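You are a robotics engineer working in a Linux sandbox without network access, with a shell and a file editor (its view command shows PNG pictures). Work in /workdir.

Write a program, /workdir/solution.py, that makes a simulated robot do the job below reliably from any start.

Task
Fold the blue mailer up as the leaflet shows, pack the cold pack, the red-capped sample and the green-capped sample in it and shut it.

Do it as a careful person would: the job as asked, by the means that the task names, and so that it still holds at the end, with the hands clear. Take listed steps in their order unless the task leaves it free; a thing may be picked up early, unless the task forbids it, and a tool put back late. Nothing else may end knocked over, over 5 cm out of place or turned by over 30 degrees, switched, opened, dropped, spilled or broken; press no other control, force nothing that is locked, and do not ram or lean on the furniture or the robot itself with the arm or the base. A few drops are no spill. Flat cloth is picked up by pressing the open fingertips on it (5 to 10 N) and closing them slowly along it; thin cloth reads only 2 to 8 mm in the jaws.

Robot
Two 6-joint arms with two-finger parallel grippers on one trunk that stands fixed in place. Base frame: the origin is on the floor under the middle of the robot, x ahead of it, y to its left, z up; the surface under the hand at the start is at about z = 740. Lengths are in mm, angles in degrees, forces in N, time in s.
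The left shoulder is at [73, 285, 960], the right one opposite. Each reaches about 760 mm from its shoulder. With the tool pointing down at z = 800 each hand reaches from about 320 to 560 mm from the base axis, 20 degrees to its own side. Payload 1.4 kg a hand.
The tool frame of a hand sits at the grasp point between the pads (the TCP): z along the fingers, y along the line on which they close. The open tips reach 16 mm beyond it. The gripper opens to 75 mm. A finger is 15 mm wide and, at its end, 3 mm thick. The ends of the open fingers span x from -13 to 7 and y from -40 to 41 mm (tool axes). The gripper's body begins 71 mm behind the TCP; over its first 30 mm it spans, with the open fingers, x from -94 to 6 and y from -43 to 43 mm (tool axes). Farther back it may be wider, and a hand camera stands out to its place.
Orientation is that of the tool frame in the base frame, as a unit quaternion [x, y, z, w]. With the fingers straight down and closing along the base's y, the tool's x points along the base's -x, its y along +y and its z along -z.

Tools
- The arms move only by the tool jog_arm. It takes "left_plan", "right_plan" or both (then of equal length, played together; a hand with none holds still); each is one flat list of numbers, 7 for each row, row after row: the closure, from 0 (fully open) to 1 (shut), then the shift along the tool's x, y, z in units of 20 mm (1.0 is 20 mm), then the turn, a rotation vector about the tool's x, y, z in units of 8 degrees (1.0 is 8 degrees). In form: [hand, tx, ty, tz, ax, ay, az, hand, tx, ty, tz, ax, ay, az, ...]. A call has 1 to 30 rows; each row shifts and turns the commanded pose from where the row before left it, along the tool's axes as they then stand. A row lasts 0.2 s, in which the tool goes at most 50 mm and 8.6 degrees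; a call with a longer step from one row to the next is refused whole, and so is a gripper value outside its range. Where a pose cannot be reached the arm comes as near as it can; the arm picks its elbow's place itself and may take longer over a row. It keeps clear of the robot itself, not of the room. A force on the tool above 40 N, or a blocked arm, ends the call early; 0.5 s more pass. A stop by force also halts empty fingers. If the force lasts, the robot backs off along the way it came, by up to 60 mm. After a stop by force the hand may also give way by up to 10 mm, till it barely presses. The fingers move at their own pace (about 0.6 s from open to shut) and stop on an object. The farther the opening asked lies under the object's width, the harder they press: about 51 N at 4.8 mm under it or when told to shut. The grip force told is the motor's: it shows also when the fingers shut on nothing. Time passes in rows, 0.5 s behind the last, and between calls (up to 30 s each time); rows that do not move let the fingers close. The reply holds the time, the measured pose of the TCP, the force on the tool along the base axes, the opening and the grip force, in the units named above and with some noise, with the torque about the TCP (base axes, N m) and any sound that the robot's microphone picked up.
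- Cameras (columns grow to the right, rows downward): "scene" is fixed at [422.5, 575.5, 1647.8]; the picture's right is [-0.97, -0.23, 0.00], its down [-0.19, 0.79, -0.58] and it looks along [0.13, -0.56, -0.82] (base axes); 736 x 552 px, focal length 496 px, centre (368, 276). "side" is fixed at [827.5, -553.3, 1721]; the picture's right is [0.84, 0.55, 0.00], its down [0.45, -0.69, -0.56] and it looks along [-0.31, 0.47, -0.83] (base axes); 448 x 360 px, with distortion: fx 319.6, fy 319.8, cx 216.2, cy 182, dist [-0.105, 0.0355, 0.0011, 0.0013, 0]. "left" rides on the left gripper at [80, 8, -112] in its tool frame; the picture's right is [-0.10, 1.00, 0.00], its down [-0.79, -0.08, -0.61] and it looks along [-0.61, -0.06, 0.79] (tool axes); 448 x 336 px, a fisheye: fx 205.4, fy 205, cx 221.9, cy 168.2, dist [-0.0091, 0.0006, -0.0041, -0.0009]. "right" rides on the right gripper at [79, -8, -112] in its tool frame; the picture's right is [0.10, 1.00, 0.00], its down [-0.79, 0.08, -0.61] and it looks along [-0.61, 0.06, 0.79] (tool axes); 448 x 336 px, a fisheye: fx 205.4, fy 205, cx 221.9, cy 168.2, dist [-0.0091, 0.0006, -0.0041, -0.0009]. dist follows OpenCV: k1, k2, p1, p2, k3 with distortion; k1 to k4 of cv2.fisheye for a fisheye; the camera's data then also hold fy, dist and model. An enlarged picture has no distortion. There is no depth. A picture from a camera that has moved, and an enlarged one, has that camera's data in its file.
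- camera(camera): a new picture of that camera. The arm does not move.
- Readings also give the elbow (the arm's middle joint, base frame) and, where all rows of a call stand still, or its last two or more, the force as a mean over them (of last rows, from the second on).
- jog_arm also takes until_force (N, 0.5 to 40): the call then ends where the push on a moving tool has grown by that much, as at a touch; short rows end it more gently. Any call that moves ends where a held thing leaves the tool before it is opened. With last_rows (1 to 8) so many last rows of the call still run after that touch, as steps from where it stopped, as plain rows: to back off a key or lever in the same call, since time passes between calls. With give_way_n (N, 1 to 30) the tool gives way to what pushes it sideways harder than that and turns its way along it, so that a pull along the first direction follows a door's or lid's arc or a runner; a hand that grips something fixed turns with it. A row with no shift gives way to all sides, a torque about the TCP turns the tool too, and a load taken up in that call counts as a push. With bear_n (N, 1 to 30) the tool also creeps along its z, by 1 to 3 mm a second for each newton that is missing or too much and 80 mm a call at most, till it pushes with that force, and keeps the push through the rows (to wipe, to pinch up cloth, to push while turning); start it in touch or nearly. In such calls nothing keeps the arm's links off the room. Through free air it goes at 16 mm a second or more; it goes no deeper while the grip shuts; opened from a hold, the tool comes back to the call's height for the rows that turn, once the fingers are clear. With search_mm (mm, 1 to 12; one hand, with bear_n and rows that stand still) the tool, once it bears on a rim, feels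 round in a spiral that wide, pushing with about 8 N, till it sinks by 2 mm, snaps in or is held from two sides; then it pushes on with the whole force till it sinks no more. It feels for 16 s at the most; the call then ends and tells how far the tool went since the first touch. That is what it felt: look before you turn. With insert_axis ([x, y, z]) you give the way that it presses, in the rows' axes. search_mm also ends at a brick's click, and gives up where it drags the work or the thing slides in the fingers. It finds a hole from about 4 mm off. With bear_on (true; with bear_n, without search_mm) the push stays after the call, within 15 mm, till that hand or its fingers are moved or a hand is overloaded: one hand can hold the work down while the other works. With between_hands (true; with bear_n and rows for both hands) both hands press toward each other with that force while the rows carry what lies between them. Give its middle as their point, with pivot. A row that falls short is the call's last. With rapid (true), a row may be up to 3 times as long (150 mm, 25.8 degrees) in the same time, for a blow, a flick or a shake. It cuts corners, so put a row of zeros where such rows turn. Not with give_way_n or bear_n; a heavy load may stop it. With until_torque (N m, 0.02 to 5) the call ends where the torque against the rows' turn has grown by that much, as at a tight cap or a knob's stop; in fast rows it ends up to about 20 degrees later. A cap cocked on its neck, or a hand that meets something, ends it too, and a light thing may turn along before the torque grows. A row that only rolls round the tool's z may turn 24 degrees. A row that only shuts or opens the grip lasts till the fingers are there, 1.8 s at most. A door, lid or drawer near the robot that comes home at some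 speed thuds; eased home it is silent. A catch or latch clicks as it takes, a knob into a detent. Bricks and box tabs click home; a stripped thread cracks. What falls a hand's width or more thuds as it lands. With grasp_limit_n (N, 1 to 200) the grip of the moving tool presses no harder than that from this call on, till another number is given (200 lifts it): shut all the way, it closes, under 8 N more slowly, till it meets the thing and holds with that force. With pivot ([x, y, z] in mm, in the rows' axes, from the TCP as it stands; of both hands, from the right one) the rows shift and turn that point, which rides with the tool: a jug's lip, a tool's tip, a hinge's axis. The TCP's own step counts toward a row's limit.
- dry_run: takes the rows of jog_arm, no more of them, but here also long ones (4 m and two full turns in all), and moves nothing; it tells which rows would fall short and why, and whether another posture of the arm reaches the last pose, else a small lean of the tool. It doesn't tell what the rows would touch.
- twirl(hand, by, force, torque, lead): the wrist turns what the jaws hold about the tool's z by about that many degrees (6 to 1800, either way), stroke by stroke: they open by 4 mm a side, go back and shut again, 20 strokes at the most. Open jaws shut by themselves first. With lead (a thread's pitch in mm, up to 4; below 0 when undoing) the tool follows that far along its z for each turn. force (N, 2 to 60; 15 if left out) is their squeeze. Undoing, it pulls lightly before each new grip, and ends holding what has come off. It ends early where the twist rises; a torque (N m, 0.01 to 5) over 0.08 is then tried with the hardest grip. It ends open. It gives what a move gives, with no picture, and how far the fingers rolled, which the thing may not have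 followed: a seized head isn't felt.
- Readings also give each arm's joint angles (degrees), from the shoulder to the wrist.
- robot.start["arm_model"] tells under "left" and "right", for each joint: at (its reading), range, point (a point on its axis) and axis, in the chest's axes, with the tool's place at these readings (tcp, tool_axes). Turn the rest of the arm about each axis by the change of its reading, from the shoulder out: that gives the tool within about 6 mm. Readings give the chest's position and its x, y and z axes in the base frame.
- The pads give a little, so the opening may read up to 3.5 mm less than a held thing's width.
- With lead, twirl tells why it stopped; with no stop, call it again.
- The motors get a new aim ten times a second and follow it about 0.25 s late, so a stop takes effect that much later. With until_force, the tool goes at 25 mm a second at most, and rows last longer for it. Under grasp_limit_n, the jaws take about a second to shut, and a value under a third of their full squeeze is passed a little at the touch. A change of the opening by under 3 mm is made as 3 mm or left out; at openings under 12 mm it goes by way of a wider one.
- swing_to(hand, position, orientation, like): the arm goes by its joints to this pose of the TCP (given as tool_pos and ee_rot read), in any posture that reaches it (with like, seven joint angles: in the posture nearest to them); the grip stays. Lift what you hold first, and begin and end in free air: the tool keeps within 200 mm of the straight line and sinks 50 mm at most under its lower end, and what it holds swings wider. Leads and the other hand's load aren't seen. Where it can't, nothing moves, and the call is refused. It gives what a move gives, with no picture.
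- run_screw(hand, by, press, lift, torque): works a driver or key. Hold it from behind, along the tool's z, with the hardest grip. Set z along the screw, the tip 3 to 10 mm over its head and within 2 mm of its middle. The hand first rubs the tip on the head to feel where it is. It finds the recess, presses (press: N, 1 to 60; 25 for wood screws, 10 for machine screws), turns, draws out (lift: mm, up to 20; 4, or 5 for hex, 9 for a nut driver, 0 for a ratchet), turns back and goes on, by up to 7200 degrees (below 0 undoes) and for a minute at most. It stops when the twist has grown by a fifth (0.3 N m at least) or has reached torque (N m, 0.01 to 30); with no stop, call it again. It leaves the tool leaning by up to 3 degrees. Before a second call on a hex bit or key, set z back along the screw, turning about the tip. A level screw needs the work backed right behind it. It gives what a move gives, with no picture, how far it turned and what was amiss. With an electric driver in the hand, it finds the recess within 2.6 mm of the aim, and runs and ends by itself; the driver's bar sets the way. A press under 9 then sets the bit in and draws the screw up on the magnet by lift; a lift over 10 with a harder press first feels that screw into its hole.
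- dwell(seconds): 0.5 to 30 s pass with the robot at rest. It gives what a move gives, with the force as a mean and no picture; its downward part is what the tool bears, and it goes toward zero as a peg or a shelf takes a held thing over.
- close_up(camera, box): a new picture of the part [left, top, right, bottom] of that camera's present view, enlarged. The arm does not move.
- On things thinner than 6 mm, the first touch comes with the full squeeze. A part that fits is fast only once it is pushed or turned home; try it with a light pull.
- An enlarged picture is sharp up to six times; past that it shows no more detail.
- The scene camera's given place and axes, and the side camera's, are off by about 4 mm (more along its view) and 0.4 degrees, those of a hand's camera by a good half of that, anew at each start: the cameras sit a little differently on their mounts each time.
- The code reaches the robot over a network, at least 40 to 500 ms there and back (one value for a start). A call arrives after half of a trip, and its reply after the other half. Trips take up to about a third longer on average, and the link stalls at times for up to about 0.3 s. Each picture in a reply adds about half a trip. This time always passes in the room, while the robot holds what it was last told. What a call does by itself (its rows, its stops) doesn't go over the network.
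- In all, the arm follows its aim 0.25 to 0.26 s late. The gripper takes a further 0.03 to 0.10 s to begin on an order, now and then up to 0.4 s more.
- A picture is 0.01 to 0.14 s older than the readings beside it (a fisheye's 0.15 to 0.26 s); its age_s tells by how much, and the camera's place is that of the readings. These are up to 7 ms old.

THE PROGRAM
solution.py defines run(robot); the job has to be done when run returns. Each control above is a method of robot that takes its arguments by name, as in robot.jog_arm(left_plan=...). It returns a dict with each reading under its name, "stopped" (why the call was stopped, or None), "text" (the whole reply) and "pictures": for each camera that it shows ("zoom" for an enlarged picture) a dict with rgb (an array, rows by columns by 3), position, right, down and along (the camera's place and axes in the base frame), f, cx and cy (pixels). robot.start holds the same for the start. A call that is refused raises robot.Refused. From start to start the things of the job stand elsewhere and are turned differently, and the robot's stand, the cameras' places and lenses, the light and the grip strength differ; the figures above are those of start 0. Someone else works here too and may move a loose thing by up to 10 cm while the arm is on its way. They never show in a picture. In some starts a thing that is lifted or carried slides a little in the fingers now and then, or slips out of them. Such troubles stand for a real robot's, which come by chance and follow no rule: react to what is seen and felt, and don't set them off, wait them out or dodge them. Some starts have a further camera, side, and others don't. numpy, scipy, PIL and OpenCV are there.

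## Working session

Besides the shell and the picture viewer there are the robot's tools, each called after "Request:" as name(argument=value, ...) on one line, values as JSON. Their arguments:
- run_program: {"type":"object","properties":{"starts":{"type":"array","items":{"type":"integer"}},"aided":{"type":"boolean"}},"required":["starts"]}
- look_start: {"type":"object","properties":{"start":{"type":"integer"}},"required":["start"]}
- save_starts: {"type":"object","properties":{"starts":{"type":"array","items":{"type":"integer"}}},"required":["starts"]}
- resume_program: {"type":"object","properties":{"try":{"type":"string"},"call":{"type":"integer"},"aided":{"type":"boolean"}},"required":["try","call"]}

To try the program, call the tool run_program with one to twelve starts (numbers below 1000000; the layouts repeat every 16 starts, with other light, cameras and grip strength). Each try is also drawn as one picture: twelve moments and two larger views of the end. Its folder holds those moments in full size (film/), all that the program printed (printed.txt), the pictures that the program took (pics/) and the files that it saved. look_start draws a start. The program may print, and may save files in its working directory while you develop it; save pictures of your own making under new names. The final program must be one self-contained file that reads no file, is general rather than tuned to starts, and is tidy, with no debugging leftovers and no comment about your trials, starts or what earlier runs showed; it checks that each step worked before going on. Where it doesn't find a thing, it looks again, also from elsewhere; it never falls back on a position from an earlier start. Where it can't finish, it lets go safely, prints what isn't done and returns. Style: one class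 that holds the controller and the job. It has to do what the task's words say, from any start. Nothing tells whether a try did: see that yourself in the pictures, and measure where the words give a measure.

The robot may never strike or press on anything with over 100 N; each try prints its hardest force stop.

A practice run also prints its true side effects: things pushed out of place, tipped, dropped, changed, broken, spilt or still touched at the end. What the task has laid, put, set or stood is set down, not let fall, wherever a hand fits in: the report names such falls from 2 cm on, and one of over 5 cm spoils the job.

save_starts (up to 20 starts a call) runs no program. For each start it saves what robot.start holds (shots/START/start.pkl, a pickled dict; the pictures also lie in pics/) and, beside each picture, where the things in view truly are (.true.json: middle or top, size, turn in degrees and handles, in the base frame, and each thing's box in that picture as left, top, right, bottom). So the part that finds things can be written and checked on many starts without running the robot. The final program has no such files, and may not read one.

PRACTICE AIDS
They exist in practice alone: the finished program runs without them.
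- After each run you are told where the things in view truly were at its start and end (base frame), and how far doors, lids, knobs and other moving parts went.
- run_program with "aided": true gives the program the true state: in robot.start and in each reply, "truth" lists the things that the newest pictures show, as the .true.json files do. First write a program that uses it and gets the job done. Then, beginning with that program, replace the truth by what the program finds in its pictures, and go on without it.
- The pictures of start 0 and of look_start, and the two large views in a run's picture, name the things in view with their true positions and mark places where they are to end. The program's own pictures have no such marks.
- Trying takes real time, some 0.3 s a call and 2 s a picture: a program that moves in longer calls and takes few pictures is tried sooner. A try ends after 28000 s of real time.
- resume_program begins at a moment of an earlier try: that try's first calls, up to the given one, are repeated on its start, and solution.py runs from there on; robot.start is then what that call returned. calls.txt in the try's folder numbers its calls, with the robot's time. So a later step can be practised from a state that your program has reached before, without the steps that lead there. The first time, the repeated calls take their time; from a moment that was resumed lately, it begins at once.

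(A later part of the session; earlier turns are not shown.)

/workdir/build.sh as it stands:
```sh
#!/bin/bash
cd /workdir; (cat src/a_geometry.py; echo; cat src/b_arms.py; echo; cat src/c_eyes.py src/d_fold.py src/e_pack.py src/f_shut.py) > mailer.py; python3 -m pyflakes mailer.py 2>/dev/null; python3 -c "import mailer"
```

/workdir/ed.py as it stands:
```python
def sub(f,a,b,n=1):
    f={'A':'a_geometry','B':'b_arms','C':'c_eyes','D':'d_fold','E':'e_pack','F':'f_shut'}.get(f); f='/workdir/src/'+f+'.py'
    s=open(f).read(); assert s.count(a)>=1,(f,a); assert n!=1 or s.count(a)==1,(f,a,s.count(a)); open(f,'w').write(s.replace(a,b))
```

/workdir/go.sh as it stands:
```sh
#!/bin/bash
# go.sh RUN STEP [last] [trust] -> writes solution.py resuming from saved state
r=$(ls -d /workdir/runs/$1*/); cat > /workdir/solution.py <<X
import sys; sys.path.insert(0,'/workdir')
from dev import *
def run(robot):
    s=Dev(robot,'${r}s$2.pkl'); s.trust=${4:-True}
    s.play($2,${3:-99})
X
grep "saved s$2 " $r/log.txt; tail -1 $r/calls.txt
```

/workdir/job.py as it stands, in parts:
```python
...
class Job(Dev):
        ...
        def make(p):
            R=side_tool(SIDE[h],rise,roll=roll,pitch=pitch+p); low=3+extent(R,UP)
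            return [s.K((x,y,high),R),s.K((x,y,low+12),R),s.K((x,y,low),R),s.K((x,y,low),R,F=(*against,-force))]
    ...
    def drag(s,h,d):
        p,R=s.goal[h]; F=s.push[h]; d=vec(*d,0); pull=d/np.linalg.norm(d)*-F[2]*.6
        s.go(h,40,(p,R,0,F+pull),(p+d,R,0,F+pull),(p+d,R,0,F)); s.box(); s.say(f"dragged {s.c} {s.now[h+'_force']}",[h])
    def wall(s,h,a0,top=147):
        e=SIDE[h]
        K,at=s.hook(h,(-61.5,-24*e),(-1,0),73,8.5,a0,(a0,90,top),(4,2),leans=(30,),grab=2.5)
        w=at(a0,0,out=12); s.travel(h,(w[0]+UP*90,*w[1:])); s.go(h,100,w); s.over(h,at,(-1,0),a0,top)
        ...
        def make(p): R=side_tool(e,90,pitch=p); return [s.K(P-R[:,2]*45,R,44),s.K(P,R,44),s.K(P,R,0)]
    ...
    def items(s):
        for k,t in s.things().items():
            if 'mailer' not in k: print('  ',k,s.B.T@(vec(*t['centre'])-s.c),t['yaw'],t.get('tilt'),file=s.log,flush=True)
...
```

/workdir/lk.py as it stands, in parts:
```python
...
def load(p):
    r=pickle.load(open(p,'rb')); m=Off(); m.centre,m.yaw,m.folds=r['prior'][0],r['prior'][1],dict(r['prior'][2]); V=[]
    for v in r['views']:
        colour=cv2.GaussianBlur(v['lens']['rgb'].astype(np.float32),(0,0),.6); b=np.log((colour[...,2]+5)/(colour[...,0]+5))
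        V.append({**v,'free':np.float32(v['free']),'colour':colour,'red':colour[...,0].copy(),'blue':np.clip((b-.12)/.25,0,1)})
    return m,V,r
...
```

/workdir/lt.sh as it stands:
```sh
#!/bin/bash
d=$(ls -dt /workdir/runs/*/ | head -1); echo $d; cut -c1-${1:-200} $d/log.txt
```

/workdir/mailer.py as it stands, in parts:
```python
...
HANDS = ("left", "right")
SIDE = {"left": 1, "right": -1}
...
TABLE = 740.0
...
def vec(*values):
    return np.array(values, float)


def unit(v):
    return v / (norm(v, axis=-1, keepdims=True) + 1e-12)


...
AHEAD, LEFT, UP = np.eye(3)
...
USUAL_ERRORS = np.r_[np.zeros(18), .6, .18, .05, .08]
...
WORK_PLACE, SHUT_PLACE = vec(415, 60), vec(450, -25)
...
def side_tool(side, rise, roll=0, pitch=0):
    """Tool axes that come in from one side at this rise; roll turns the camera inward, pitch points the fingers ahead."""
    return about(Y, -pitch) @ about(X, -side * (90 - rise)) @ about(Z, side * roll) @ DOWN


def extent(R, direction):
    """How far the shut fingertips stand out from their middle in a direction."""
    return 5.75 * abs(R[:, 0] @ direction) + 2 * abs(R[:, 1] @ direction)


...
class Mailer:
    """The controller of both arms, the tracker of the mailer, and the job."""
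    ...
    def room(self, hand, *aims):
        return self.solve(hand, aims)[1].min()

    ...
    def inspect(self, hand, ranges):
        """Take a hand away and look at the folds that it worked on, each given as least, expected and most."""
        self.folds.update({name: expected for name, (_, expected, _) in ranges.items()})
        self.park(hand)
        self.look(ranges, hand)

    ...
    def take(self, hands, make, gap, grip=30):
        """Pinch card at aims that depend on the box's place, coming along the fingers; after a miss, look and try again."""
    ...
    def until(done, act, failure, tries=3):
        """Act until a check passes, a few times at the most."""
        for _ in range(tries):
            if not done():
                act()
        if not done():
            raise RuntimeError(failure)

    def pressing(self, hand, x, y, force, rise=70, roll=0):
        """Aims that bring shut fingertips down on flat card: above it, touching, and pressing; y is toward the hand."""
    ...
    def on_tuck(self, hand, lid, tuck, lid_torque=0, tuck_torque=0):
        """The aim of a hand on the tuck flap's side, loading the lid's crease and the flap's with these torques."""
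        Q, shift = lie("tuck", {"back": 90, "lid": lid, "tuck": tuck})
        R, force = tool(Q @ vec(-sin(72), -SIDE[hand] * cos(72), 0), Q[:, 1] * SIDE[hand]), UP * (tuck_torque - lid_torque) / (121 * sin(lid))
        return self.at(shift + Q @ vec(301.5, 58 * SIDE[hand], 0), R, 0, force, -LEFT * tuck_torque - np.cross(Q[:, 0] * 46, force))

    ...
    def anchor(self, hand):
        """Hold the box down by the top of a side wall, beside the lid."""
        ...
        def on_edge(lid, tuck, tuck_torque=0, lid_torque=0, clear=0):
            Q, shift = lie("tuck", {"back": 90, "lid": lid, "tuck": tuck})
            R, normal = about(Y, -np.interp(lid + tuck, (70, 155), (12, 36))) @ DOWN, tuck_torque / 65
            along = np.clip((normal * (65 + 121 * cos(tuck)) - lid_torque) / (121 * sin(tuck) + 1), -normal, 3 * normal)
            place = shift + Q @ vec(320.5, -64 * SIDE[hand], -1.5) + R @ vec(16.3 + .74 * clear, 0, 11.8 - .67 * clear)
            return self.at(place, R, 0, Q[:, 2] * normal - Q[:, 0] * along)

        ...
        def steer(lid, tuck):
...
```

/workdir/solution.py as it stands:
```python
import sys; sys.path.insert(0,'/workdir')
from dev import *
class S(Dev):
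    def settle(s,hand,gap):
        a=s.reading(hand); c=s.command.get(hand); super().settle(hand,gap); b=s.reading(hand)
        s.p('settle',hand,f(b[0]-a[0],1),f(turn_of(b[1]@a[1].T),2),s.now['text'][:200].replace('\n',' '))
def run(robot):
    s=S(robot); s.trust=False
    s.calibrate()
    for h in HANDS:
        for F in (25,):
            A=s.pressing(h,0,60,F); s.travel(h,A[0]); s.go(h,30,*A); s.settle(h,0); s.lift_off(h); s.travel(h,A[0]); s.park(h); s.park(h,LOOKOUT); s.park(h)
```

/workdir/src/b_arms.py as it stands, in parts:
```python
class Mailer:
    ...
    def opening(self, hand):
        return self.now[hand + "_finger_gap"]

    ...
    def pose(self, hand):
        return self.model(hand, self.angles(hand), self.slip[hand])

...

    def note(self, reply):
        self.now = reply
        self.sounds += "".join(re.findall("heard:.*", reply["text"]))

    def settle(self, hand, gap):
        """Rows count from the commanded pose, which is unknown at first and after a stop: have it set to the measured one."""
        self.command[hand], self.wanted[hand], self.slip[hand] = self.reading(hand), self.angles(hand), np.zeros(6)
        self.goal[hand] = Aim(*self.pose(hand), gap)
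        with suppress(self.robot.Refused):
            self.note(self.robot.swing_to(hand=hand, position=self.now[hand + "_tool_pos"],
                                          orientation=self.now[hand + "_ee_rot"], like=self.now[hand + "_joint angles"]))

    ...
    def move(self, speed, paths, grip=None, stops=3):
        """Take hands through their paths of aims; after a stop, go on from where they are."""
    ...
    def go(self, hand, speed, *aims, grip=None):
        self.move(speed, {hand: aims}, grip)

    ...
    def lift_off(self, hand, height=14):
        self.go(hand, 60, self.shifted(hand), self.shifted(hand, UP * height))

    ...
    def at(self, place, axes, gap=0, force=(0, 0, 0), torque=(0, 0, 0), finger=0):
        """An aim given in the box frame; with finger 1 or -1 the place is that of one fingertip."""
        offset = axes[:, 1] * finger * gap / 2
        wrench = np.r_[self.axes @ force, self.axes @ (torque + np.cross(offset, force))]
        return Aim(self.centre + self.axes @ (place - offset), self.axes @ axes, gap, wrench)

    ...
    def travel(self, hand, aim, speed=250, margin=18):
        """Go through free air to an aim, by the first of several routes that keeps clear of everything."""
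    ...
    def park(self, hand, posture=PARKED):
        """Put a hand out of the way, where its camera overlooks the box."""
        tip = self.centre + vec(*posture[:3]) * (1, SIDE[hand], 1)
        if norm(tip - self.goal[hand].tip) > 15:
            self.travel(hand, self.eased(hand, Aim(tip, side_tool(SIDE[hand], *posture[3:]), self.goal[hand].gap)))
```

```bash
cd /workdir && for s in 241 250; do cut -c1-230 runs/115_start$s/log.txt | grep -v '^[0-9]* cal '; echo; grep -m40 -E 'calibrate/travel|^[0-9]* (left|right) \[' runs/114_start$s/log.txt | cut -c1-200 | grep -E 'left|right'; done; grep 'calibrate/travel' runs/114_start241/log.txt | head -30 | sed 's/.* e\[/[/; s/ g.*//' | tr '\n' ' '
```

```text
1 settle left [0.2 0.2 0.0] [0.00 0.00 0.00] time_s: 0.9 left_tool_pos: [299.9, 154.1, 1007.2] left_ee_rot: [0.002, 1.0, 0.002, 0.008] left_force: [-0.3, 0.7, 0.2] left_ft_torque: [0.02, -0.01, -0.01] left_finger_gap: 75.0 left_fi
1 settle right [0.0 0.0 0.0] [0.00 0.00 0.00] time_s: 0.9 left_tool_pos: [299.9, 154.1, 1007.2] left_ee_rot: [0.002, 1.0, 0.002, 0.008] left_force: [-0.3, 0.7, 0.2] left_ft_torque: [0.02, -0.01, -0.01] left_finger_gap: 75.0 left_f
6 park/travel l[-22 283 146] e[-2 -1 -4] g75 box[337 86 741 -7 0] col[350 490 748 12 0] red[312 -253 748 -87 0] gre[413 -283 748 36 0]
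9 park/travel r[18 -283 149] e[-2 1 -1] g75
12 calibrate/travel l[-41 129 130] e[-1 -1 -0] g75
15 calibrate/travel l[-95 170 79] e[-5 -0 -1] g75
18 calibrate/travel l[-70 39 98] e[-0 -1 -2] g75
25 calibrate/travel l[-48 32 111] e[-2 2 1] g75
34 calibrate/travel l[9 91 117] e[-1 1 -3] g75
37 calibrate/travel l[-80 91 101] e[-0 1 1] g75
42 calibrate/travel l[19 231 89] e[-1 1 -1] g75
45 calibrate/travel l[-61 42 171] e[-1 2 1] g75
52 calibrate/travel l[-2 -10 98] e[-2 0 -2] g75
55 calibrate/travel l[51 151 88] e[1 1 -2] g75
58 calibrate/travel l[-65 152 150] e[-1 2 0] g75
63 calibrate/travel l[-13 291 96] e[-3 1 -4] g75
68 park/travel l[-35 283 147] e[0 -0 -3] g75
70 calibrate/travel r[-41 -130 128] e[-1 -0 -2] g75
74 calibrate/travel r[-89 -171 80] e[1 -1 0] g75
77 calibrate/travel r[-71 -40 99] e[-1 -0 -1] g75
83 calibrate/travel r[-111 -30 109] e[-1 -0 -1] g75
92 calibrate/travel r[10 -89 118] e[-0 1 -2] g75
96 calibrate/travel r[-82 -90 99] e[-2 0 -1] g75
100 calibrate/travel r[19 -233 89] e[-1 -3 -1] g75
103 calibrate/travel r[-59 -40 170] e[1 -0 0] g75
109 calibrate/travel r[-2 9 99] e[-2 -1 -1] g75
113 calibrate/travel r[48 -152 89] e[-2 -2 -1] g75
116 calibrate/travel r[-79 -151 152] e[1 -1 2] g75
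122 calibrate/travel r[-11 -291 98] e[-1 -1 -2] g75
126 park/travel r[21 -284 151] e[-1 -0 1] g75
126 gauge [ 2.4 12.8  0. ] 2.2
126 left [3.1 0.7 0.4 0.8 -1.9 1.9 1.4 2.1 4.8 0.2 -1.0 -0.3 0.1 0.2 -2.3 -0.2 -0.2 0.0 0.3 0.2 0.0 0.1] [0.23 0.51 0.44 0.55 0.58 0.32] [-0.12 0.14 -0.19 -0.03 -0.01 -0.13]
126 right [1.3 0.2 -0.3 -4.2 2.0 4.0 -1.4 -2.1 1.7 -0.4 -0.3 0.3 3.7 -0.4 -6.4 -0.1 -0.2 0.0 0.4 0.1 0.1 0.0] [0.20 0.74 0.44 0.47 0.58 0.46] [0.08 0.02 -0.19 0.06 -0.13 0.06]
129 travel l[0 57 18] e[0 -3 0] g0
133  l[-1 60 0] e[-1 -0 -3] g0 F[0 0 -25] N[1 -0 25]
134 settle left [-0.4 -2.8 3.5] [-1.03 0.20 0.20] time_s: 134.0 left_tool_pos: [342.8, 143.4, 757.1] left_ee_rot: [0.05, 0.985, -0.168, -0.004] left_force: [-3.5, 0.9, 2.3] left_ft_torque: [-0.12, -0.07, -0.01] left_finger_gap: 0.
135 lift_off l[-3 57 11] e[-2 -2 -3] g0
136 travel l[-1 58 15] e[-1 -2 -3] g0
140 park/travel l[-21 283 148] e[1 -1 -2] g0
142 park/travel l[-59 229 208] e[-0 -2 -2] g0
145 park/travel l[-21 284 151] e[1 -0 1] g0
148 travel r[-1 -59 16] e[-1 1 -1] g0
151  r[-0 -64 1] e[-0 -4 -3] g0 F[0 0 -25] N[-3 -2 25]
152 settle right [0.1 4.8 2.7] [1.16 0.46 -0.17] time_s: 152.3 left_tool_pos: [340.2, 382.9, 899.7] left_ee_rot: [0.169, 0.917, -0.26, 0.252] left_force: [-1.8, -2.7, 1.2] left_ft_torque: [0.01, 0.09, 0.03] left_finger_gap: 0.0 le
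154 lift_off r[-2 -63 12] e[-1 2 -2] g0
155 travel r[-1 -59 16] e[-1 1 -1] g0
158 park/travel r[24 -286 152] e[1 -1 2] g0
160 park/travel r[-22 -237 209] e[-0 -0 -1] g0
162 park/travel r[22 -283 149] e[-1 1 -1] g0

125 left [3.1 0.5 0.4 0.8 -1.8 1.9 1.5 2.0 3.4 0.2 -0.9 -0.3 0.0 0.4 -2.5 -0.1 -0.3 0.0 0.3 0.2 0.0 0.1] [0.19 0.52 0.46 0.60 0.54 0.40] [-0.03 0.24 -0.15 -0.19 0.02 -0.00]
125 right [1.2 0.1 -0.8 -3.7 1.9 4.0 -1.5 -2.0 -0.4 -0.3 -0.3 0.2 4.1 -0.5 -6.9 -0.1 -0.2 0.0 0.3 0.1 0.1 0.0] [0.24 0.69 0.40 0.46 0.65 0.42] [0.08 -0.06 0.00 -0.12 -0.06 0.03]
1 settle left [0.1 0.0 0.0] [0.00 0.00 0.00] time_s: 0.9 left_tool_pos: [297.0, 151.3, 1007.8] left_ee_rot: [0.002, 1.0, -0.007, 0.001] left_force: [0.4, -0.8, 0.1] left_ft_torque: [-0.01, -0.04, 0.0] left_finger_gap: 75.0 left_fi
2 settle right [0.0 0.0 0.0] [0.00 0.00 0.00] time_s: 1.9 left_tool_pos: [297.0, 151.3, 1007.8] left_ee_rot: [0.002, 1.0, -0.007, 0.001] left_force: [0.6, -0.1, -0.1] left_ft_torque: [0.0, 0.0, 0.0] left_finger_gap: 75.0 left_fing
7 park/travel l[-20 283 148] e[-0 -1 -2] g75 box[349 61 741 0 0] col[339 470 748 175 0] red[285 -261 748 -137 0] gre[402 -340 748 -95 0]
10 park/travel r[18 -285 149] e[-2 -1 -1] g75
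13 calibrate/travel l[-42 130 131] e[-2 0 1] g75
17 calibrate/travel l[-91 170 77] e[-1 -0 -3] g75
20 calibrate/travel l[-70 40 99] e[0 0 -1] g75
26 calibrate/travel l[-111 30 111] e[-1 -0 1] g75
34 calibrate/travel l[9 91 118] e[-1 1 -2] g75
38 calibrate/travel l[-81 89 100] e[-1 -1 0] g75
43 calibrate/travel l[19 233 88] e[-1 3 -2] g75
46 calibrate/travel l[-58 39 173] e[2 -1 3] g75
53 calibrate/travel l[-1 -10 99] e[-1 0 -1] g75
57 calibrate/travel l[50 149 89] e[0 -1 -1] g75
60 calibrate/travel l[-46 150 151] e[2 0 1] g75
66 calibrate/travel l[-10 290 99] e[-0 -0 -1] g75
71 park/travel l[-0 284 149] e[0 -1 -1] g75
73 calibrate/travel r[-40 -132 126] e[-0 -2 -4] g75
76 calibrate/travel r[-89 -168 80] e[1 2 0] g75
80 calibrate/travel r[-70 -41 97] e[-0 -1 -3] g75
86 calibrate/travel r[-94 -32 110] e[0 -2 0] g75
95 calibrate/travel r[10 -90 119] e[0 0 -1] g75
98 calibrate/travel r[-81 -91 100] e[-1 -1 -0] g75
102 calibrate/travel r[17 -231 86] e[-3 -1 -4] g75
106 calibrate/travel r[-58 -40 168] e[2 0 -2] g75
112 calibrate/travel r[-1 9 100] e[-1 -1 -0] g75
116 calibrate/travel r[47 -151 88] e[-3 -1 -2] g75
119 calibrate/travel r[-81 -148 151] e[-1 2 1] g75
125 calibrate/travel r[-11 -289 98] e[-1 1 -2] g75
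130 park/travel r[5 -284 152] e[-2 0 2] g75
130 gauge [-4.1 -8.1  0. ] -1.2
130 left [-1.0 0.8 0.1 -1.4 -1.0 1.1 -0.7 -0.4 5.8 0.1 -1.0 0.0 6.7 -0.6 -4.6 0.2 -0.4 0.0 0.4 0.2 0.0 0.1] [0.20 0.62 0.47 0.45 0.55 0.52] [-0.01 -0.00 -0.00 -0.04 0.01 -0.03]
130 right [-0.9 0.7 0.7 1.0 -1.2 -3.1 0.7 0.4 4.5 -0.2 -1.3 -0.1 2.0 -0.7 -3.9 -0.1 -0.4 -0.0 0.3 0.2 0.0 0.1] [0.24 0.82 0.62 0.64 0.42 0.37] [-0.07 -0.15 -0.13 0.11 0.01 -0.08]
133 travel l[1 62 20] e[1 2 2] g0
137  l[-2 65 1] e[-2 5 -3] g0 F[0 0 -25] N[-1 2 28]
138 settle left [0.3 -2.3 2.9] [-0.92 0.27 0.32] time_s: 138.1 left_tool_pos: [346.9, 128.3, 757.5] left_ee_rot: [-0.011, 0.987, -0.163, -0.016] left_force: [-3.0, 0.8, 2.5] left_ft_torque: [-0.07, -0.1, 0.03] left_finger_gap: 0.0
140 lift_off l[-6 63 13] e[-3 -1 -1] g0
141 travel l[-1 61 17] e[-1 1 -1] g0
144 park/travel l[-5 285 150] e[1 -0 0] g0
146 park/travel l[-46 234 210] e[-1 0 0] g0
149 park/travel l[-7 284 150] e[-1 -1 0] g0
152 travel r[0 -59 20] e[0 1 2] g0
156  r[-3 -65 -2] e[-3 -5 -6] g0 F[0 0 -25] N[-2 0 24]
156 settle right [2.2 4.7 6.4] [1.52 -0.15 -0.04] time_s: 156.5 left_tool_pos: [335.4, 351.6, 898.2] left_ee_rot: [0.134, 0.919, -0.269, 0.255] left_force: [-0.4, -1.0, 1.8] left_ft_torque: [0.0, 0.07, 0.02] left_finger_gap: 0.0 l
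158 lift_off r[-8 -65 10] e[-3 -0 -1] g0
159 travel r[1 -58 20] e[1 2 2] g0
162 park/travel r[5 -286 150] e[-1 -1 -0] g0
164 park/travel r[-36 -236 211] e[-1 -0 1] g0
167 park/travel r[4 -286 149] e[-2 -1 -1] g0

128 left [-1.0 0.7 0.3 -1.7 -0.9 1.1 -0.7 -0.3 6.2 0.2 -1.0 0.0 6.6 -0.4 -4.5 0.3 -0.4 0.0 0.4 0.2 0.0 0.1] [0.17 0.58 0.48 0.51 0.53 0.47] [0.07 0.04 -0.02 -0.05 -0.02 0.09]
128 right [-0.9 0.4 0.8 0.9 -1.3 -3.2 0.7 0.3 3.1 -0.3 -1.1 -0.0 2.1 -0.6 -3.7 -0.2 -0.5 -0.0 0.4 0.2 0.1 0.1] [0.24 0.86 0.63 0.64 0.44 0.38] [-0.06 -0.19 -0.10 0.07 0.02 -0.11]
[-1 -0 1] [-5 -0 -0] [-1 -1 -1] [-2 1 1] [-1 -0 -2] [-1 -0 1] [-2 -0 -1] [-1 2 2] [-2 -0 -1] [0 -0 -1] [-1 2 1] [-4 -1 -3] [-1 1 -3] [0 -0 2] [-1 -0 -2] [-0 -1 -1] [0 1 -2] [-1 -0 -1] [-1 -2 -1] [1 -0 1] [-1 -1 -2] [-1 -2 -1] [1 -0 3] [-1 -0 -1] 
```

```bash
cd /workdir && cat > /tmp/reg.py <<'X'
import glob,re,numpy as np,sys
from collections import defaultdict
P=defaultdict(list)
for r in sorted(sum((glob.glob(f'runs/{g}/log.txt') for g in sys.argv[1:]),[])):
    if 'start242' in r or 'start255' in r: continue
    last={}
    for l in open(r):
        if '>>' in l or 'LOOK' in l or 'FAIL' in l: continue
        w=l.split()
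        for h,p,e,F in re.findall(r' ([lr])\[([^]]*)\] e\[([^]]*)\] g\S+( F)?',l):
            p,e=np.array(p.split(),float),np.array(e.split(),float)
            if h in last and 'travel' in last[h][0] and not F and np.linalg.norm(p-last[h][1])<60 and 'travel' not in w[1]: P[w[1]].append((last[h][2],e))
            last[h]=(w[1],p,e)
for k,v in P.items():
    a,b=np.array(v).transpose(1,0,2)
    if len(a)>10: print(k,len(a),'mean',a.mean(0).round(1),b.mean(0).round(1),'rms',np.sqrt((b**2).mean(0)).round(1),'slope',((a*b).sum(0)/(a*a).sum(0)).round(2),'rms after .7',np.sqrt(((b-.7*a)**2).mean(0)).round(1))
X
python3 /tmp/reg.py '114_*' '112_*' '103_*' '101_*'
```

```text
take_back_ear/take 90 mean [0.5 0.1 1.1] [-0.2  0.2  0.8] rms [1.5 1.7 2.3] slope [0.33 0.55 0.7 ] rms after .7 [1.6 1.5 1.9]
stow/pick 97 mean [-0.5  0.1 -2. ] [-0.7  0.2 -1. ] rms [1.5 1.4 1.8] slope [0.66 0.82 0.41] rms after .7 [1.1 0.9 1.6]
fold_wings/take 58 mean [-0.1  0.1 -0.3] [-0.2  0.3 -0.3] rms [1.2 1.3 1.9] slope [0.36 0.76 0.75] rms after .7 [1.1 1.  1.6]
crease_lid/take 28 mean [-0.1  0.1  0.8] [-0.9 -0.3 -2.2] rms [1.6 1.5 3.1] slope [ 0.61  0.71 -0.1 ] rms after .7 [1.5 1.  3.5]
crease_tuck/push 28 mean [-0.9 -0.2  0.4] [-0.   0.9  1. ] rms [1.6 2.1 2. ] slope [0.42 0.65 0.82] rms after .7 [1.5 1.8 1.1]
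shut/steer 28 mean [0.1 1.5 0.6] [-0.7  0.5 -0. ] rms [1.4 1.3 1.7] slope [0.33 0.35 0.46] rms after .7 [1.4 1.3 1.5]
```

```bash
cd /workdir && for r in runs/11[24]_* runs/10[13]_* runs/09[4-7]_*; do [ -f $r/log.txt ] && grep -B1 -m1 'anchor/press l' $r/log.txt | sed 's/.* l\[\([^]]*\)\] e\[\([^]]*\)\].*/\2/' | tr '\n' '|' | sed 's/$/\n/'; done | grep . | sort -k3 -n | tr '\n' ' '; grep -n "def restore\|SHUT_PLACE" src/*.py
```

```text
-7 3 -10|-37 32 -73| -2 3 -5|-3 8 -5| -1 -1 -2|-3 1 -4| -1 0 -2|-0 2 -5| -2 -2 -2|-1 1 -3| -2 2 -2|-1 2 -4| -4 -2 -2|-3 2 -5| -0 -0 -1|0 2 -3| -1 -2 -1|2 3 -4| -2 -1 -1|-2 1 -3| -4 0 -1|-2 1 -4| -1 -1 -0|-2 2 -4| -3 -1 -0|-3 2 -5| -4 -1 -0|-4 2 -6| 0 1 -0|0 3 -4| 1 -1 0|-0 3 -4| 1 -2 -0|-1 3 -5| 3 0 -0|1 1 -6| -0 -0 1|0 1 -3| -0 -1 1|-0 1 -6| -1 -0 1|-2 2 -5| -1 -1 1|-1 3 -5| -2 -2 1|-2 1 -6| 0 2 1|-1 2 -3| 1 -0 1|-0 0 -4| 1 -0 1|-2 2 -3| 1 -1 1|-0 2 -5| 1 0 1|-1 3 -6| 1 0 1|1 2 -4| 1 0 1|1 2 -5| 1 1 1|-1 3 -4| 2 -0 1|0 2 -5| -0 1 2|-1 2 -4| -0 1 2|-3 2 -6| -2 0 2|-2 1 -5| 0 1 2|1 3 -3| 1 -2 2|0 1 -6| 0 -3 3|-4 0 -5| 1 -2 3|0 2 -6| -1 -2 4|-2 2 -4| src/a_geometry.py:99:WORK_PLACE, SHUT_PLACE = vec(415, 60), vec(450, -25)
src/f_shut.py:22:        self.centre, self.yaw = vec(*SHUT_PLACE, TABLE), 0.0
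```

```bash
cd /workdir && cat > /tmp/p.py <<'X'
import sys; sys.path.insert(0,'/workdir')
import pickle,glob,numpy as np
from mailer import *
for k in (9,10,11):
    o=[]
    for r in sorted(glob.glob(f'runs/1[01]*/s{k}.pkl')):
        d=pickle.load(open(r,'rb')); o.append((*(d['centre'][:2]-SHUT_PLACE),d['yaw'],d['folds']['lid'],d['folds']['tuck']))
    o=np.array(o); print(k,len(o),'\n',np.percentile(o,[0,5,50,95,100],axis=0).round(0))
X
python3 /tmp/p.py; cat dry.py | head -60
```

```text
9 31 
 [[-29.  -7. -11.  37.   0.]
 [ -7.  -4.  -3.  37.   0.]
 [ -0.   1.  -1.  40.   0.]
 [  2.   4.   1.  43.   0.]
 [  2.   5.   2.  43.   0.]]
10 29 
 [[-12.  -4.  -6.  35.  18.]
 [-11.  -4.  -3.  44.  21.]
 [ -0.   1.  -1.  46.  24.]
 [  7.   7.   2.  48.  26.]
 [ 66.   9.   2.  49.  28.]]
11 28 
 [[-12.  -5.  -4.  44.  61.]
 [-11.  -4.  -3.  45.  62.]
 [ -1.  -0.  -1.  46.  63.]
 [  6.   5.   2.  48.  64.]
 [  8.   6.   2.  48.  66.]]
"offline reach / clearance check of the whole chain"
import sys,traceback
from u1 import *
import mailer
import os; FLAKY=os.environ.get('FLAKY')
class Dry(Mailer):
    def __init__(s,n,place=None):
        m,s.t=load(n); s.__dict__.update(m.__dict__); b=s.t['blue mailer']; s.centre,s.yaw=vec(*b['centre'][:2],TABLE),b['yaw']+90
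        s.things={k:(vec(*s.t[k]['centre'][:2],TABLE),s.t[k]['yaw']) for k in SIZES}; s.stat={}; s.calls=0; s.rowsn=0; s.pics=0; s.place=place; s.hold_w={}
    def note(s,key,v):
        f=[x.name for x in traceback.extract_stack() if x.filename.endswith('mailer.py') and x.name not in('until','go','braced','move','run','<lambda>')]
        k=(key,'/'.join(f[-3:])); s.stat[k]=min(s.stat.get(k,999),v)
    def pose(s,h): return s.goal[h][:2]
    def angles(s,h): return s.solve(h,[s.goal[h]])[0][0]
    def opening(s,h): return max(s.goal[h].gap,s.hold_w.get(h,2.2))
    def wait(s,t): s.calls+=1
    def sees(s,r):
        s.pics+=2; s.nsee=getattr(s,'nsee',0)+1; return not (FLAKY and s.nsee%3==0)
    def survey(s):
        for h in sorted(HANDS,key=lambda h:-abs(s.goal[h].tip[1])): s.park(h)
    def view(s,h): s.pics+=1
    def match(s,v,name,*a): return (1,s.centre+s.axes@vec(3,{PACK:54,RED:-57,GREEN:0}[name],0),0) if len(a)>2 else (1,*s.things[name])
    def pick(s,name): s.hold_w[CARRIER[name]]=SIZES[name][1]; super().pick(name)
    def put(s,name,*a): super().put(name,*a); s.hold_w={}
    def slide(s):
        if s.place is None: super().slide()
        else:
            d=vec(*s.place[:2],TABLE)-s.centre; s.centre=s.centre+d; s.yaw=s.place[2]; s.near,s.far=HANDS[::1 if s.centre[1]>0 else -1]
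            for h in HANDS: s.goal[h]=s.goal[h]._replace(tip=s.goal[h].tip+(0,d[1],0)); s.wanted[h]=s.angles(h); s.command[h]=forward(h,s.wanted[h])[:2]
        s.at_work=(s.centre[:2].round(),s.yaw)
    def move(s,speed,paths,grip=None,stops=3):
        steps=s.spaced(speed,paths); s.sounds='click click'
        for h,a in steps.items(): s.note('room',s.room(h,*a))
        plans={h:s.rows(h,a) for h,a in steps.items()}; n=len(next(iter(plans.values()))); s.calls+=-(-n//30); s.rowsn+=n
        for i in sorted({*range(0,n,3),n-1}):
            B=[s.balls(h,[steps[h][i] if h in steps else s.goal[h]]) for h in HANDS]
            s.note('hands',(norm(B[0][0][0][:,None]-B[1][0][0][None],axis=2)-B[0][1][:,None]-B[1][1]).min())
            for h,b in zip(HANDS,B):
                if (steps[h][i] if h in steps else s.goal[h]).wrench[2]<-10 and s.folds['outer',1]<80 and s.folds['outer',-1]<80:
                    T,sh=folded(s.folds); card=s.centre+(apply(T[FACE_PANEL],FACE_POINT)+sh[FACE_PANEL])@s.axes.T; card=card[card[:,2]>TABLE+14]
                    if len(card): s.note('holder',(cKDTree(card).query(b[0][0])[0]-1.5-b[1]).min())
            cmd={h:plans[h][i][1][2] if h in plans else s.command[h] for h in HANDS}
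            B=[s.balls(h,[Aim(p+R@TIP,R,(steps[h][i] if h in steps else s.goal[h]).gap)]) for h,(p,R) in cmd.items()]
            s.note('cmd',(norm(B[0][0][0][:,None]-B[1][0][0][None],axis=2)-B[0][1][:,None]-B[1][1]).min())
            for h in plans:
                p,R=cmd[h]; c=p+(CORNERS+TIP)@R.T; s.note('beam',np.maximum(c[:,0]-BEAM_FRONT,c[:,2]-BEAM_TOP).min())
        for h,r in plans.items(): s.wanted[h],s.slip[h],s.command[h],s.goal[h]=r[-1][1]
    def go(s,h,speed,*a,grip=None):
        if speed==125: s.note('route',s.clearance(h,a).min())
        super().go(h,speed,*a,grip=grip)
LIM=dict(room=9,hands=25,cmd=25,beam=8,route=99,holder=5)
def one(n,place=None):
    d=Dry(n,place); t0=time.time(); bad=[]
    for name,step in d.steps():
        try: step()
        except RuntimeError as e: bad.append(f'FAIL {name}: {e} {[x.name for x in traceback.extract_tb(e.__traceback__)][1:-1]}'); break
    print(n,getattr(d,'at_work',''),f'calls {d.calls} rows {d.rowsn} pics {d.pics} {time.time()-t0:.0f}s',*bad,'; '.join(f'{k} {w} {v:.0f}' for (k,w),v in d.stat.items() if v<LIM[k]),flush=True)
if __name__=='__main__':
    for a in sys.argv[1:]:
        a=eval(a); one(*a) if isinstance(a,tuple) else one(a)
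```

```bash
cd /workdir && sed -i 's/self\.note(/self.heed(/; s/def note(self, reply)/def heed(self, reply)/' src/b_arms.py && cat > /tmp/e.py <<'X'
import sys; sys.path.insert(0,'/workdir')
from ed import sub
sub('D','''    def slide(self):
''','''    def drag(self, place, make):
        """Draw the box over the table to a place, with both hands pressing on it at aims that depend on where it is."""
        starts, paths = {hand: make(hand) for hand in HANDS}, {}
        self.centre, self.yaw = place, 0.0
        for hand, start in starts.items():
            end = make(hand)
            pull = start.wrench + np.r_[4 * unit(end.tip - start.tip), 0, 0, 0]
            paths[hand] = start._replace(wrench=pull), end._replace(wrench=pull), end
        self.move(40, paths)
        self.park(HANDS[0])
        self.inspect(HANDS[1], {})

    def slide(self):
''')
sub('D','''            down = {hand: self.pressing(hand, 0, 135, 8)[1:] for hand in HANDS}
            self.move(30, down)
            self.centre, self.yaw = place, 0.0
            paths = {}
            for hand in HANDS:
                start, end = down[hand][1], self.pressing(hand, 0, 135, 8)[2]
                pull = start.wrench + np.r_[4 * unit(end.tip - start.tip), 0, 0, 0]
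                paths[hand] = start._replace(wrench=pull), end._replace(wrench=pull), end
            self.move(40, paths)
            self.park(HANDS[0])
            self.inspect(HANDS[1], {})
''','''            self.move(30, {hand: self.pressing(hand, 0, 135, 8)[1:] for hand in HANDS})
            self.drag(place, lambda hand: self.pressing(hand, 0, 135, 8)[2])
''')
sub('F','''    def fold_wings(self):
''','''    def on_wall(self, hand, y=91.5, up=0, force=12):
        """The aim of shut fingertips on the top of a side wall, beside the lid."""
        R = side_tool(SIDE[hand], 40, pitch=10)
        return self.at((44, y * SIDE[hand], 76 + extent(R, UP) + up), R, force=-force * UP)

    def fold_wings(self):
''')
sub('F','''        self.centre, self.yaw = vec(*SHUT_PLACE, TABLE), 0.0
''','''        self.centre, self.yaw = SHUT_PLACE, 0.0
''')
sub('A','''WORK_PLACE, SHUT_PLACE = vec(415, 60), vec(450, -25)''','''WORK_PLACE, SHUT_PLACE = vec(415, 60), vec(450, -25, TABLE)''')
sub('F','''        """Hold the box down by the top of a side wall, beside the lid."""
        R = side_tool(SIDE[hand], 40, pitch=10)

        def on_wall(y, up, force=0):
            return self.at((44, y * SIDE[hand], 76 + extent(R, UP) + up), R, force=-force * UP)

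        def press():
            self.travel(hand, on_wall(115, 18))
            self.go(hand, 40, on_wall(100, 10), on_wall(98, 5), on_wall(91.5, 3), on_wall(91.5, 0), on_wall(91.5, 0, 12))

        self.until(lambda: norm(self.pose(hand)[0] - on_wall(93, -3).tip) < 9, press, "the box cannot be held down")
''','''        """Hold the box down by the top of a side wall; the fingertips come in under the lid's height, but clear of the wall."""
        on_wall = partial(self.on_wall, hand)

        def seated():
            miss = (self.pose(hand)[0] - on_wall(91.5, -3).tip) @ self.axes
            return norm(miss) < 9 and abs(miss[1]) < 6

        def press():
            self.travel(hand, on_wall(115, 18, 0))
            low = max(0, self.goal[hand].tip[2] - self.pose(hand)[0][2])
            self.go(hand, 40, on_wall(100, 10 + low, 0), on_wall(98, 5 + low, 0), on_wall(91.5, 3 + low, 0), on_wall(force=0), on_wall())

        self.until(seated, press, "the box cannot be held down")

    def draw_back(self):
        """If the box has left the place where it is shut, draw it back there by its side walls."""
        def draw():
            for hand in HANDS:
                self.anchor(hand)
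            self.drag(SHUT_PLACE, self.on_wall)

        self.until(lambda: norm(self.centre - SHUT_PLACE) < 25 and abs(self.yaw) < 10, draw, "the box does not slide back")
''')
sub('F','''            self.anchor(other)
            if not .8 < self.opening(hand) < 7:
                self.take([hand], lambda _: on_tuck(lid, tuck), 40)
''','''            if not .8 < self.opening(hand) < 7:
                self.draw_back()
                self.take([hand], lambda _: on_tuck(lid, tuck), 40)
            self.anchor(other)
''')
sub('F','''            lid, tuck = self.folds["lid"], self.folds["tuck"]
            self.travel(hand, on_edge(lid, tuck, clear=22))
''','''            self.draw_back()
            lid, tuck = self.folds["lid"], self.folds["tuck"]
            self.travel(hand, on_edge(lid, tuck, clear=22))
''')
sub('F','''            if self.folds["lid"] < 68:
                steer(''','''            if self.folds["lid"] < 68:
                self.draw_back()
                steer(''')
X
python3 /tmp/e.py && ./build.sh && ./go.sh 114_start241 10 99 False
```

```text
979 saved s10 446
452 993.4 s close_up
```

Request:
resume_program(try="114_start241", call=446, aided=true)

```text
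start 241: the program ran to its end; ended at 984 s after 3 calls; force stops 0; side effects: none; picture: runs/116_start241/film.png
truly, at the start (base frame, mm): blue mailer middle [337.0, 86.0, 741.0], turned -97.0 degrees; cold pack middle [350.0, 490.0, 748.0], turned 12.0 degrees; blue mailer inside top [341.0, 85.0, 743.0], turned -97.0 degrees; red-capped sample middle [312.0, -253.0, 748.0], turned -87.0 degrees; green-capped sample middle [413.0, -283.0, 748.0], turned 36.0 degrees; blue mailer left front ear middle [255.0, 219.0, 741.0], turned to -0.0 degrees (shut 90.0, open 0.0); blue mailer front wall middle [240.0, 97.0, 741.0], turned to 0.0 degrees (shut 90.0, open 0.0); blue mailer left outer wall middle [353.0, 220.0, 741.0], turned to 0.0 degrees (shut 90.0, open 0.0); blue mailer left wall top middle [357.0, 259.0, 741.0], turned to 0.0 degrees (shut 90.0, open 0.0); blue mailer right front ear middle [226.0, -24.0, 741.0], turned to -0.0 degrees (shut 90.0, open 0.0); blue mailer right wall top middle [316.0, -88.0, 741.0], turned to 0.0 degrees (shut 90.0, open 0.0); blue mailer right outer wall middle [321.0, -48.0, 741.0], turned to 0.0 degrees (shut 90.0, open 0.0); blue mailer right inner wall middle [311.0, -127.0, 741.0], turned to 0.0 degrees (shut 90.0, open 0.0); blue mailer left back ear middle [447.0, 196.0, 741.0], turned to 0.0 degrees (shut 90.0, open 0.0); blue mailer left inner wall middle [362.0, 298.0, 741.0], turned to 0.0 degrees (shut 90.0, open 0.0); blue mailer back wall middle [434.0, 74.0, 741.0], turned to -0.0 degrees (shut 90.0, open 0.0)
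truly, at the end (base frame, mm): blue mailer middle [510.0, -50.0, 741.0], turned -97.0 degrees; cold pack middle [503.0, 12.0, 751.0], turned -7.0 degrees; blue mailer inside top [514.0, -50.0, 743.0], turned -97.0 degrees; red-capped sample middle [487.0, -107.0, 751.0], turned 176.0 degrees; green-capped sample middle [494.0, -50.0, 751.0], turned -7.0 degrees; blue mailer left wall top middle [522.0, 45.0, 815.0], turned to 89.7 degrees (shut 90.0, open 0.0); blue mailer left lid wing middle [526.0, 37.0, 849.0], turned to 87.4 degrees (shut 90.0, open 0.0); blue mailer left front ear middle [488.0, 49.0, 777.0], turned to 89.5 degrees (shut 90.0, open 0.0); blue mailer left outer wall middle [522.0, 48.0, 778.0], turned to 89.6 degrees (shut 90.0, open 0.0); blue mailer left inner wall middle [521.0, 41.0, 779.0], turned to 89.8 degrees (shut 90.0, open 0.0); blue mailer left back ear middle [555.0, 40.0, 777.0], turned to 89.6 degrees (shut 90.0, open 0.0); blue mailer front wall middle [449.0, -43.0, 778.0], turned to 89.6 degrees (shut 90.0, open 0.0); blue mailer lid middle [538.0, -53.0, 864.0], turned to 34.4 degrees (shut 90.0, open 0.0); blue mailer tuck flap middle [478.0, -46.0, 933.0], turned to 18.2 degrees (shut 90.0, open 0.0); blue mailer back wall middle [571.0, -57.0, 778.0], turned to 90.0 degrees (shut 90.0, open 0.0); blue mailer right lid wing middle [505.0, -138.0, 849.0], turned to 87.4 degrees (shut 90.0, open 0.0)
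truly, parts that move: blue mailer left front ear turns from 90 (shut) to 0 (open) degrees: -0 at the start, -21.3 to 157.6 on the way, 89.5 at the end; blue mailer front wall turns from 90 (shut) to 0 (open) degrees: 0 at the start, 0 to 143.1 on the way, 89.6 at the end; blue mailer left outer wall turns from 90 (shut) to 0 (open) degrees: 0 at the start, 0 to 90.3 on the way, 89.6 at the end; blue mailer left wall top turns from 90 (shut) to 0 (open) degrees: 0 at the start, -1.4 to 99.6 on the way, 89.7 at the end; blue mailer right front ear turns from 90 (shut) to 0 (open) degrees: -0 at the start, -18.1 to 163.3 on the way, 89.5 at the end; blue mailer right wall top turns from 90 (shut) to 0 (open) degrees: 0 at the start, -1.9 to 89.3 on the way, 88 at the end; blue mailer right outer wall turns from 90 (shut) to 0 (open) degrees: 0 at the start, 0 to 90.4 on the way, 89.6 at the end; blue mailer right inner wall turns from 90 (shut) to 0 (open) degrees: 0 at the start, 0 to 136.5 on the way, 93.3 at the end
FAIL 10 the left hand cannot reach [572.  94. 837.]
```

```bash
cd /workdir && cat > /tmp/p.py <<'X'
import sys; sys.path.insert(0,'/workdir')
import pickle,numpy as np
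from mailer import *
m=Mailer.__new__(Mailer); m.__dict__.update(pickle.load(open('runs/114_start241/s10.pkl','rb'))); print(m.centre,m.yaw)
m.errors={h:USUAL_ERRORS.copy() for h in HANDS}; m.yaw=0
for x,pitch in ((44,10),(-40,10),(-40,25),(0,25),(0,35)):
    print('x',x,'pitch',pitch)
    for dy in (-90,-45,0,45,90):
        o=''
        for dx in (-90,-60,-30,0,30,60,90):
            m.centre=SHUT_PLACE+(dx,dy,0); r=[]
            for h in HANDS:
                R=side_tool(SIDE[h],40,pitch=pitch); r.append(m.room(h,m.at((x,115*SIDE[h],98),R),m.at((x,91.5*SIDE[h],80),R)))
            o+=f'{min(r):5.0f}'
        print(f'{dy:4d}',o)
X
python3 /tmp/p.py
```

```text
[516.19638957 -15.52567714 740.        ] -5.844124706373058
x 44 pitch 10
 -90    37   37   37   32   26   11  -78
 -45    37   37   37   37   35   21  -34
   0    38   38   38   38   38   27  -12
  45    39   39   38   38   38   27   -9
  90    37   37   37   37   36   22  -30
x -40 pitch 10
 -90    19   34   37   37   37   36   31
 -45    19   34   37   37   37   37   37
   0    19   34   38   38   38   38   38
  45    19   34   39   39   39   38   38
  90    19   34   37   37   37   37   37
x -40 pitch 25
 -90    12   27   34   34   34   35   35
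 -45    12   27   36   36   36   36   36
   0    12   27   40   39   39   39   39
  45    12   27   40   40   40   39   39
  90    12   27   36   36   37   37   37
x 0 pitch 25
 -90    32   34   34   34   35   35   35
 -45    32   36   36   36   36   37   37
   0    32   39   39   39   39   39   39
  45    32   40   40   40   39   39   39
  90    32   36   37   37   37   37   37
x 0 pitch 35
 -90    30   32   32   32   33   33   33
 -45    29   35   35   36   36   36   36
   0    28   35   40   40   40   39   39
  45    28   35   40   40   40   40   40
  90    29   36   36   36   36   36   36
```

```bash
cd /workdir && cat > /tmp/e.py <<'X'
import sys; sys.path.insert(0,'/workdir')
from ed import sub
sub('F','''    def on_wall(self, hand, y=91.5, up=0, force=12):
        """The aim of shut fingertips on the top of a side wall, beside the lid."""
        R = side_tool(SIDE[hand], 40, pitch=10)
        return self.at((44, y''','''    def on_wall(self, hand, x, y=91.5, up=0, force=12):
        """The aim of shut fingertips on the top of a side wall, beside the lid."""
        R = side_tool(SIDE[hand], 40, pitch=25 - x / 3)
        return self.at((x, y''')
sub('F','''    def anchor(self, hand):''','''    def anchor(self, hand, x=44):''')
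sub('F','''partial(self.on_wall, hand)''','''partial(self.on_wall, hand, x)''')
sub('F','''                self.anchor(hand)
            self.drag(SHUT_PLACE, self.on_wall)''','''                self.anchor(hand, 0)
            self.drag(SHUT_PLACE, partial(self.on_wall, x=0))''')
X
python3 /tmp/e.py && ./build.sh
```

```text
(no output)
```

Request:
resume_program(try="114_start241", call=446, aided=true)

```text
start 241: the program ran to its end; ended at 1001 s after 11 calls; force stops 0; side effects: none; picture: runs/117_start241/film.png
truly, at the start (base frame, mm): blue mailer middle [337.0, 86.0, 741.0], turned -97.0 degrees; cold pack middle [350.0, 490.0, 748.0], turned 12.0 degrees; blue mailer inside top [341.0, 85.0, 743.0], turned -97.0 degrees; red-capped sample middle [312.0, -253.0, 748.0], turned -87.0 degrees; green-capped sample middle [413.0, -283.0, 748.0], turned 36.0 degrees; blue mailer left front ear middle [255.0, 219.0, 741.0], turned to -0.0 degrees (shut 90.0, open 0.0); blue mailer front wall middle [240.0, 97.0, 741.0], turned to 0.0 degrees (shut 90.0, open 0.0); blue mailer left outer wall middle [353.0, 220.0, 741.0], turned to 0.0 degrees (shut 90.0, open 0.0); blue mailer left wall top middle [357.0, 259.0, 741.0], turned to 0.0 degrees (shut 90.0, open 0.0); blue mailer right front ear middle [226.0, -24.0, 741.0], turned to -0.0 degrees (shut 90.0, open 0.0); blue mailer right wall top middle [316.0, -88.0, 741.0], turned to 0.0 degrees (shut 90.0, open 0.0); blue mailer right outer wall middle [321.0, -48.0, 741.0], turned to 0.0 degrees (shut 90.0, open 0.0); blue mailer right inner wall middle [311.0, -127.0, 741.0], turned to 0.0 degrees (shut 90.0, open 0.0); blue mailer left back ear middle [447.0, 196.0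, 741.0], turned to 0.0 degrees (shut 90.0, open 0.0); blue mailer left inner wall middle [362.0, 298.0, 741.0], turned to 0.0 degrees (shut 90.0, open 0.0); blue mailer back wall middle [434.0, 74.0, 741.0], turned to -0.0 degrees (shut 90.0, open 0.0)
truly, at the end (base frame, mm): blue mailer middle [511.0, -50.0, 741.0], turned -98.0 degrees; cold pack middle [505.0, 12.0, 751.0], turned -7.0 degrees; blue mailer inside top [515.0, -50.0, 743.0], turned -98.0 degrees; red-capped sample middle [488.0, -106.0, 751.0], turned 175.0 degrees; green-capped sample middle [495.0, -49.0, 751.0], turned -8.0 degrees; blue mailer left front ear middle [490.0, 49.0, 777.0], turned to 89.5 degrees (shut 90.0, open 0.0); blue mailer left outer wall middle [524.0, 48.0, 778.0], turned to 89.6 degrees (shut 90.0, open 0.0); blue mailer left inner wall middle [523.0, 41.0, 779.0], turned to 89.8 degrees (shut 90.0, open 0.0); blue mailer left wall top middle [524.0, 45.0, 815.0], turned to 89.7 degrees (shut 90.0, open 0.0); blue mailer left lid wing middle [528.0, 37.0, 849.0], turned to 87.4 degrees (shut 90.0, open 0.0); blue mailer front wall middle [450.0, -41.0, 778.0], turned to 89.6 degrees (shut 90.0, open 0.0); blue mailer back wall middle [572.0, -58.0, 778.0], turned to 90.0 degrees (shut 90.0, open 0.0); blue mailer lid middle [539.0, -53.0, 864.0], turned to 34.4 degrees (shut 90.0, open 0.0); blue mailer right lid wing middle [504.0, -138.0, 849.0], turned to 87.4 degrees (shut 90.0, open 0.0); blue mailer right wall top middle [498.0, -144.0, 815.0], turned to 87.0 degrees (shut 90.0, open 0.0); blue mailer tuck flap middle [479.0, -45.0, 933.0], turned to 18.2 degrees (shut 90.0, open 0.0)
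truly, parts that move: blue mailer left front ear turns from 90 (shut) to 0 (open) degrees: -0 at the start, -0 to 89.5 on the way, 89.5 at the end; blue mailer front wall turns from 90 (shut) to 0 (open) degrees: 0 at the start, 0 to 89.6 on the way, 89.6 at the end; blue mailer left outer wall turns from 90 (shut) to 0 (open) degrees: 0 at the start, 0 to 89.6 on the way, 89.6 at the end; blue mailer left wall top turns from 90 (shut) to 0 (open) degrees: 0 at the start, 0 to 89.7 on the way, 89.7 at the end; blue mailer right front ear turns from 90 (shut) to 0 (open) degrees: -0 at the start, -0 to -0 on the way, -0 at the end; blue mailer right wall top turns from 90 (shut) to 0 (open) degrees: 0 at the start, 0 to 87 on the way, 87 at the end; blue mailer right outer wall turns from 90 (shut) to 0 (open) degrees: 0 at the start, 0 to 0 on the way, 0 at the end; blue mailer right inner wall turns from 90 (shut) to 0 (open) degrees: 0 at the start, 0 to 92.4 on the way, 92.4 at the end
FAIL 10 the box cannot be held down
```

```bash
cd /workdir && ./lt.sh 170 | tail -50
```

```text
/workdir/runs/117_start241/
979 ==== 10 fold the tuck flap
982 travel/lift_off l[-33 87 81] e[-2 4 -12] g0 box[511 -50 741 -8 0] col[505 12 751 -7 0] red[488 -106 751 175 0] gre[495 -49 751 -8 0]
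985 press/travel l[-2 115 92] e[-2 0 -6] g0
988 anchor/press l[-30 113 17] e[-30 22 -63] g0 F[0 0 -12]
990 travel/lift_off l[-1 92 88] e[-1 0 -6] g0
991 press/travel l[-0 114 92] e[-0 -1 -5] g0
994 anchor/press l[-31 114 16] e[-31 22 -63] g0 F[0 0 -12]
996 travel/lift_off l[-1 92 88] e[-1 0 -6] g0
997 press/travel l[-0 114 91] e[-0 -1 -7] g0
1000 anchor/press l[-30 113 16] e[-30 22 -64] g0 F[0 0 -12]
1000 FAIL 10 RuntimeError('the box cannot be held down') [('crease_tuck', 1442), ('until', 851), ('push', 1430), ('draw_back', 1388), ('until', 851), ('draw', 1385), ('an
```

```bash
cd /workdir && cat > /tmp/e.py <<'X'
import sys; sys.path.insert(0,'/workdir')
from ed import sub
sub('B','''        if self.goal[hand].wrench[2] < -3:
            self.lift_off(hand)
        if norm(self.pose(hand)[0] - self.goal[hand].tip) > 7:
            self.settle(hand, self.goal[hand].gap)
''','''        if norm(self.pose(hand)[0] - self.goal[hand].tip) > 5 + norm(self.goal[hand].wrench[:3]):
            self.settle(hand, self.goal[hand].gap)
        if self.goal[hand].wrench[2] < -3:
            self.lift_off(hand)
''')
sub('F','''        def press():
            self.travel(hand, on_wall(115, 18, 0))
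''','''        def press():
            if self.goal[hand].wrench.any():
                self.inspect(hand, {})
            self.travel(hand, on_wall(115, 18, 0))
''')
X
python3 /tmp/e.py && ./build.sh
```

```text
(no output)
```

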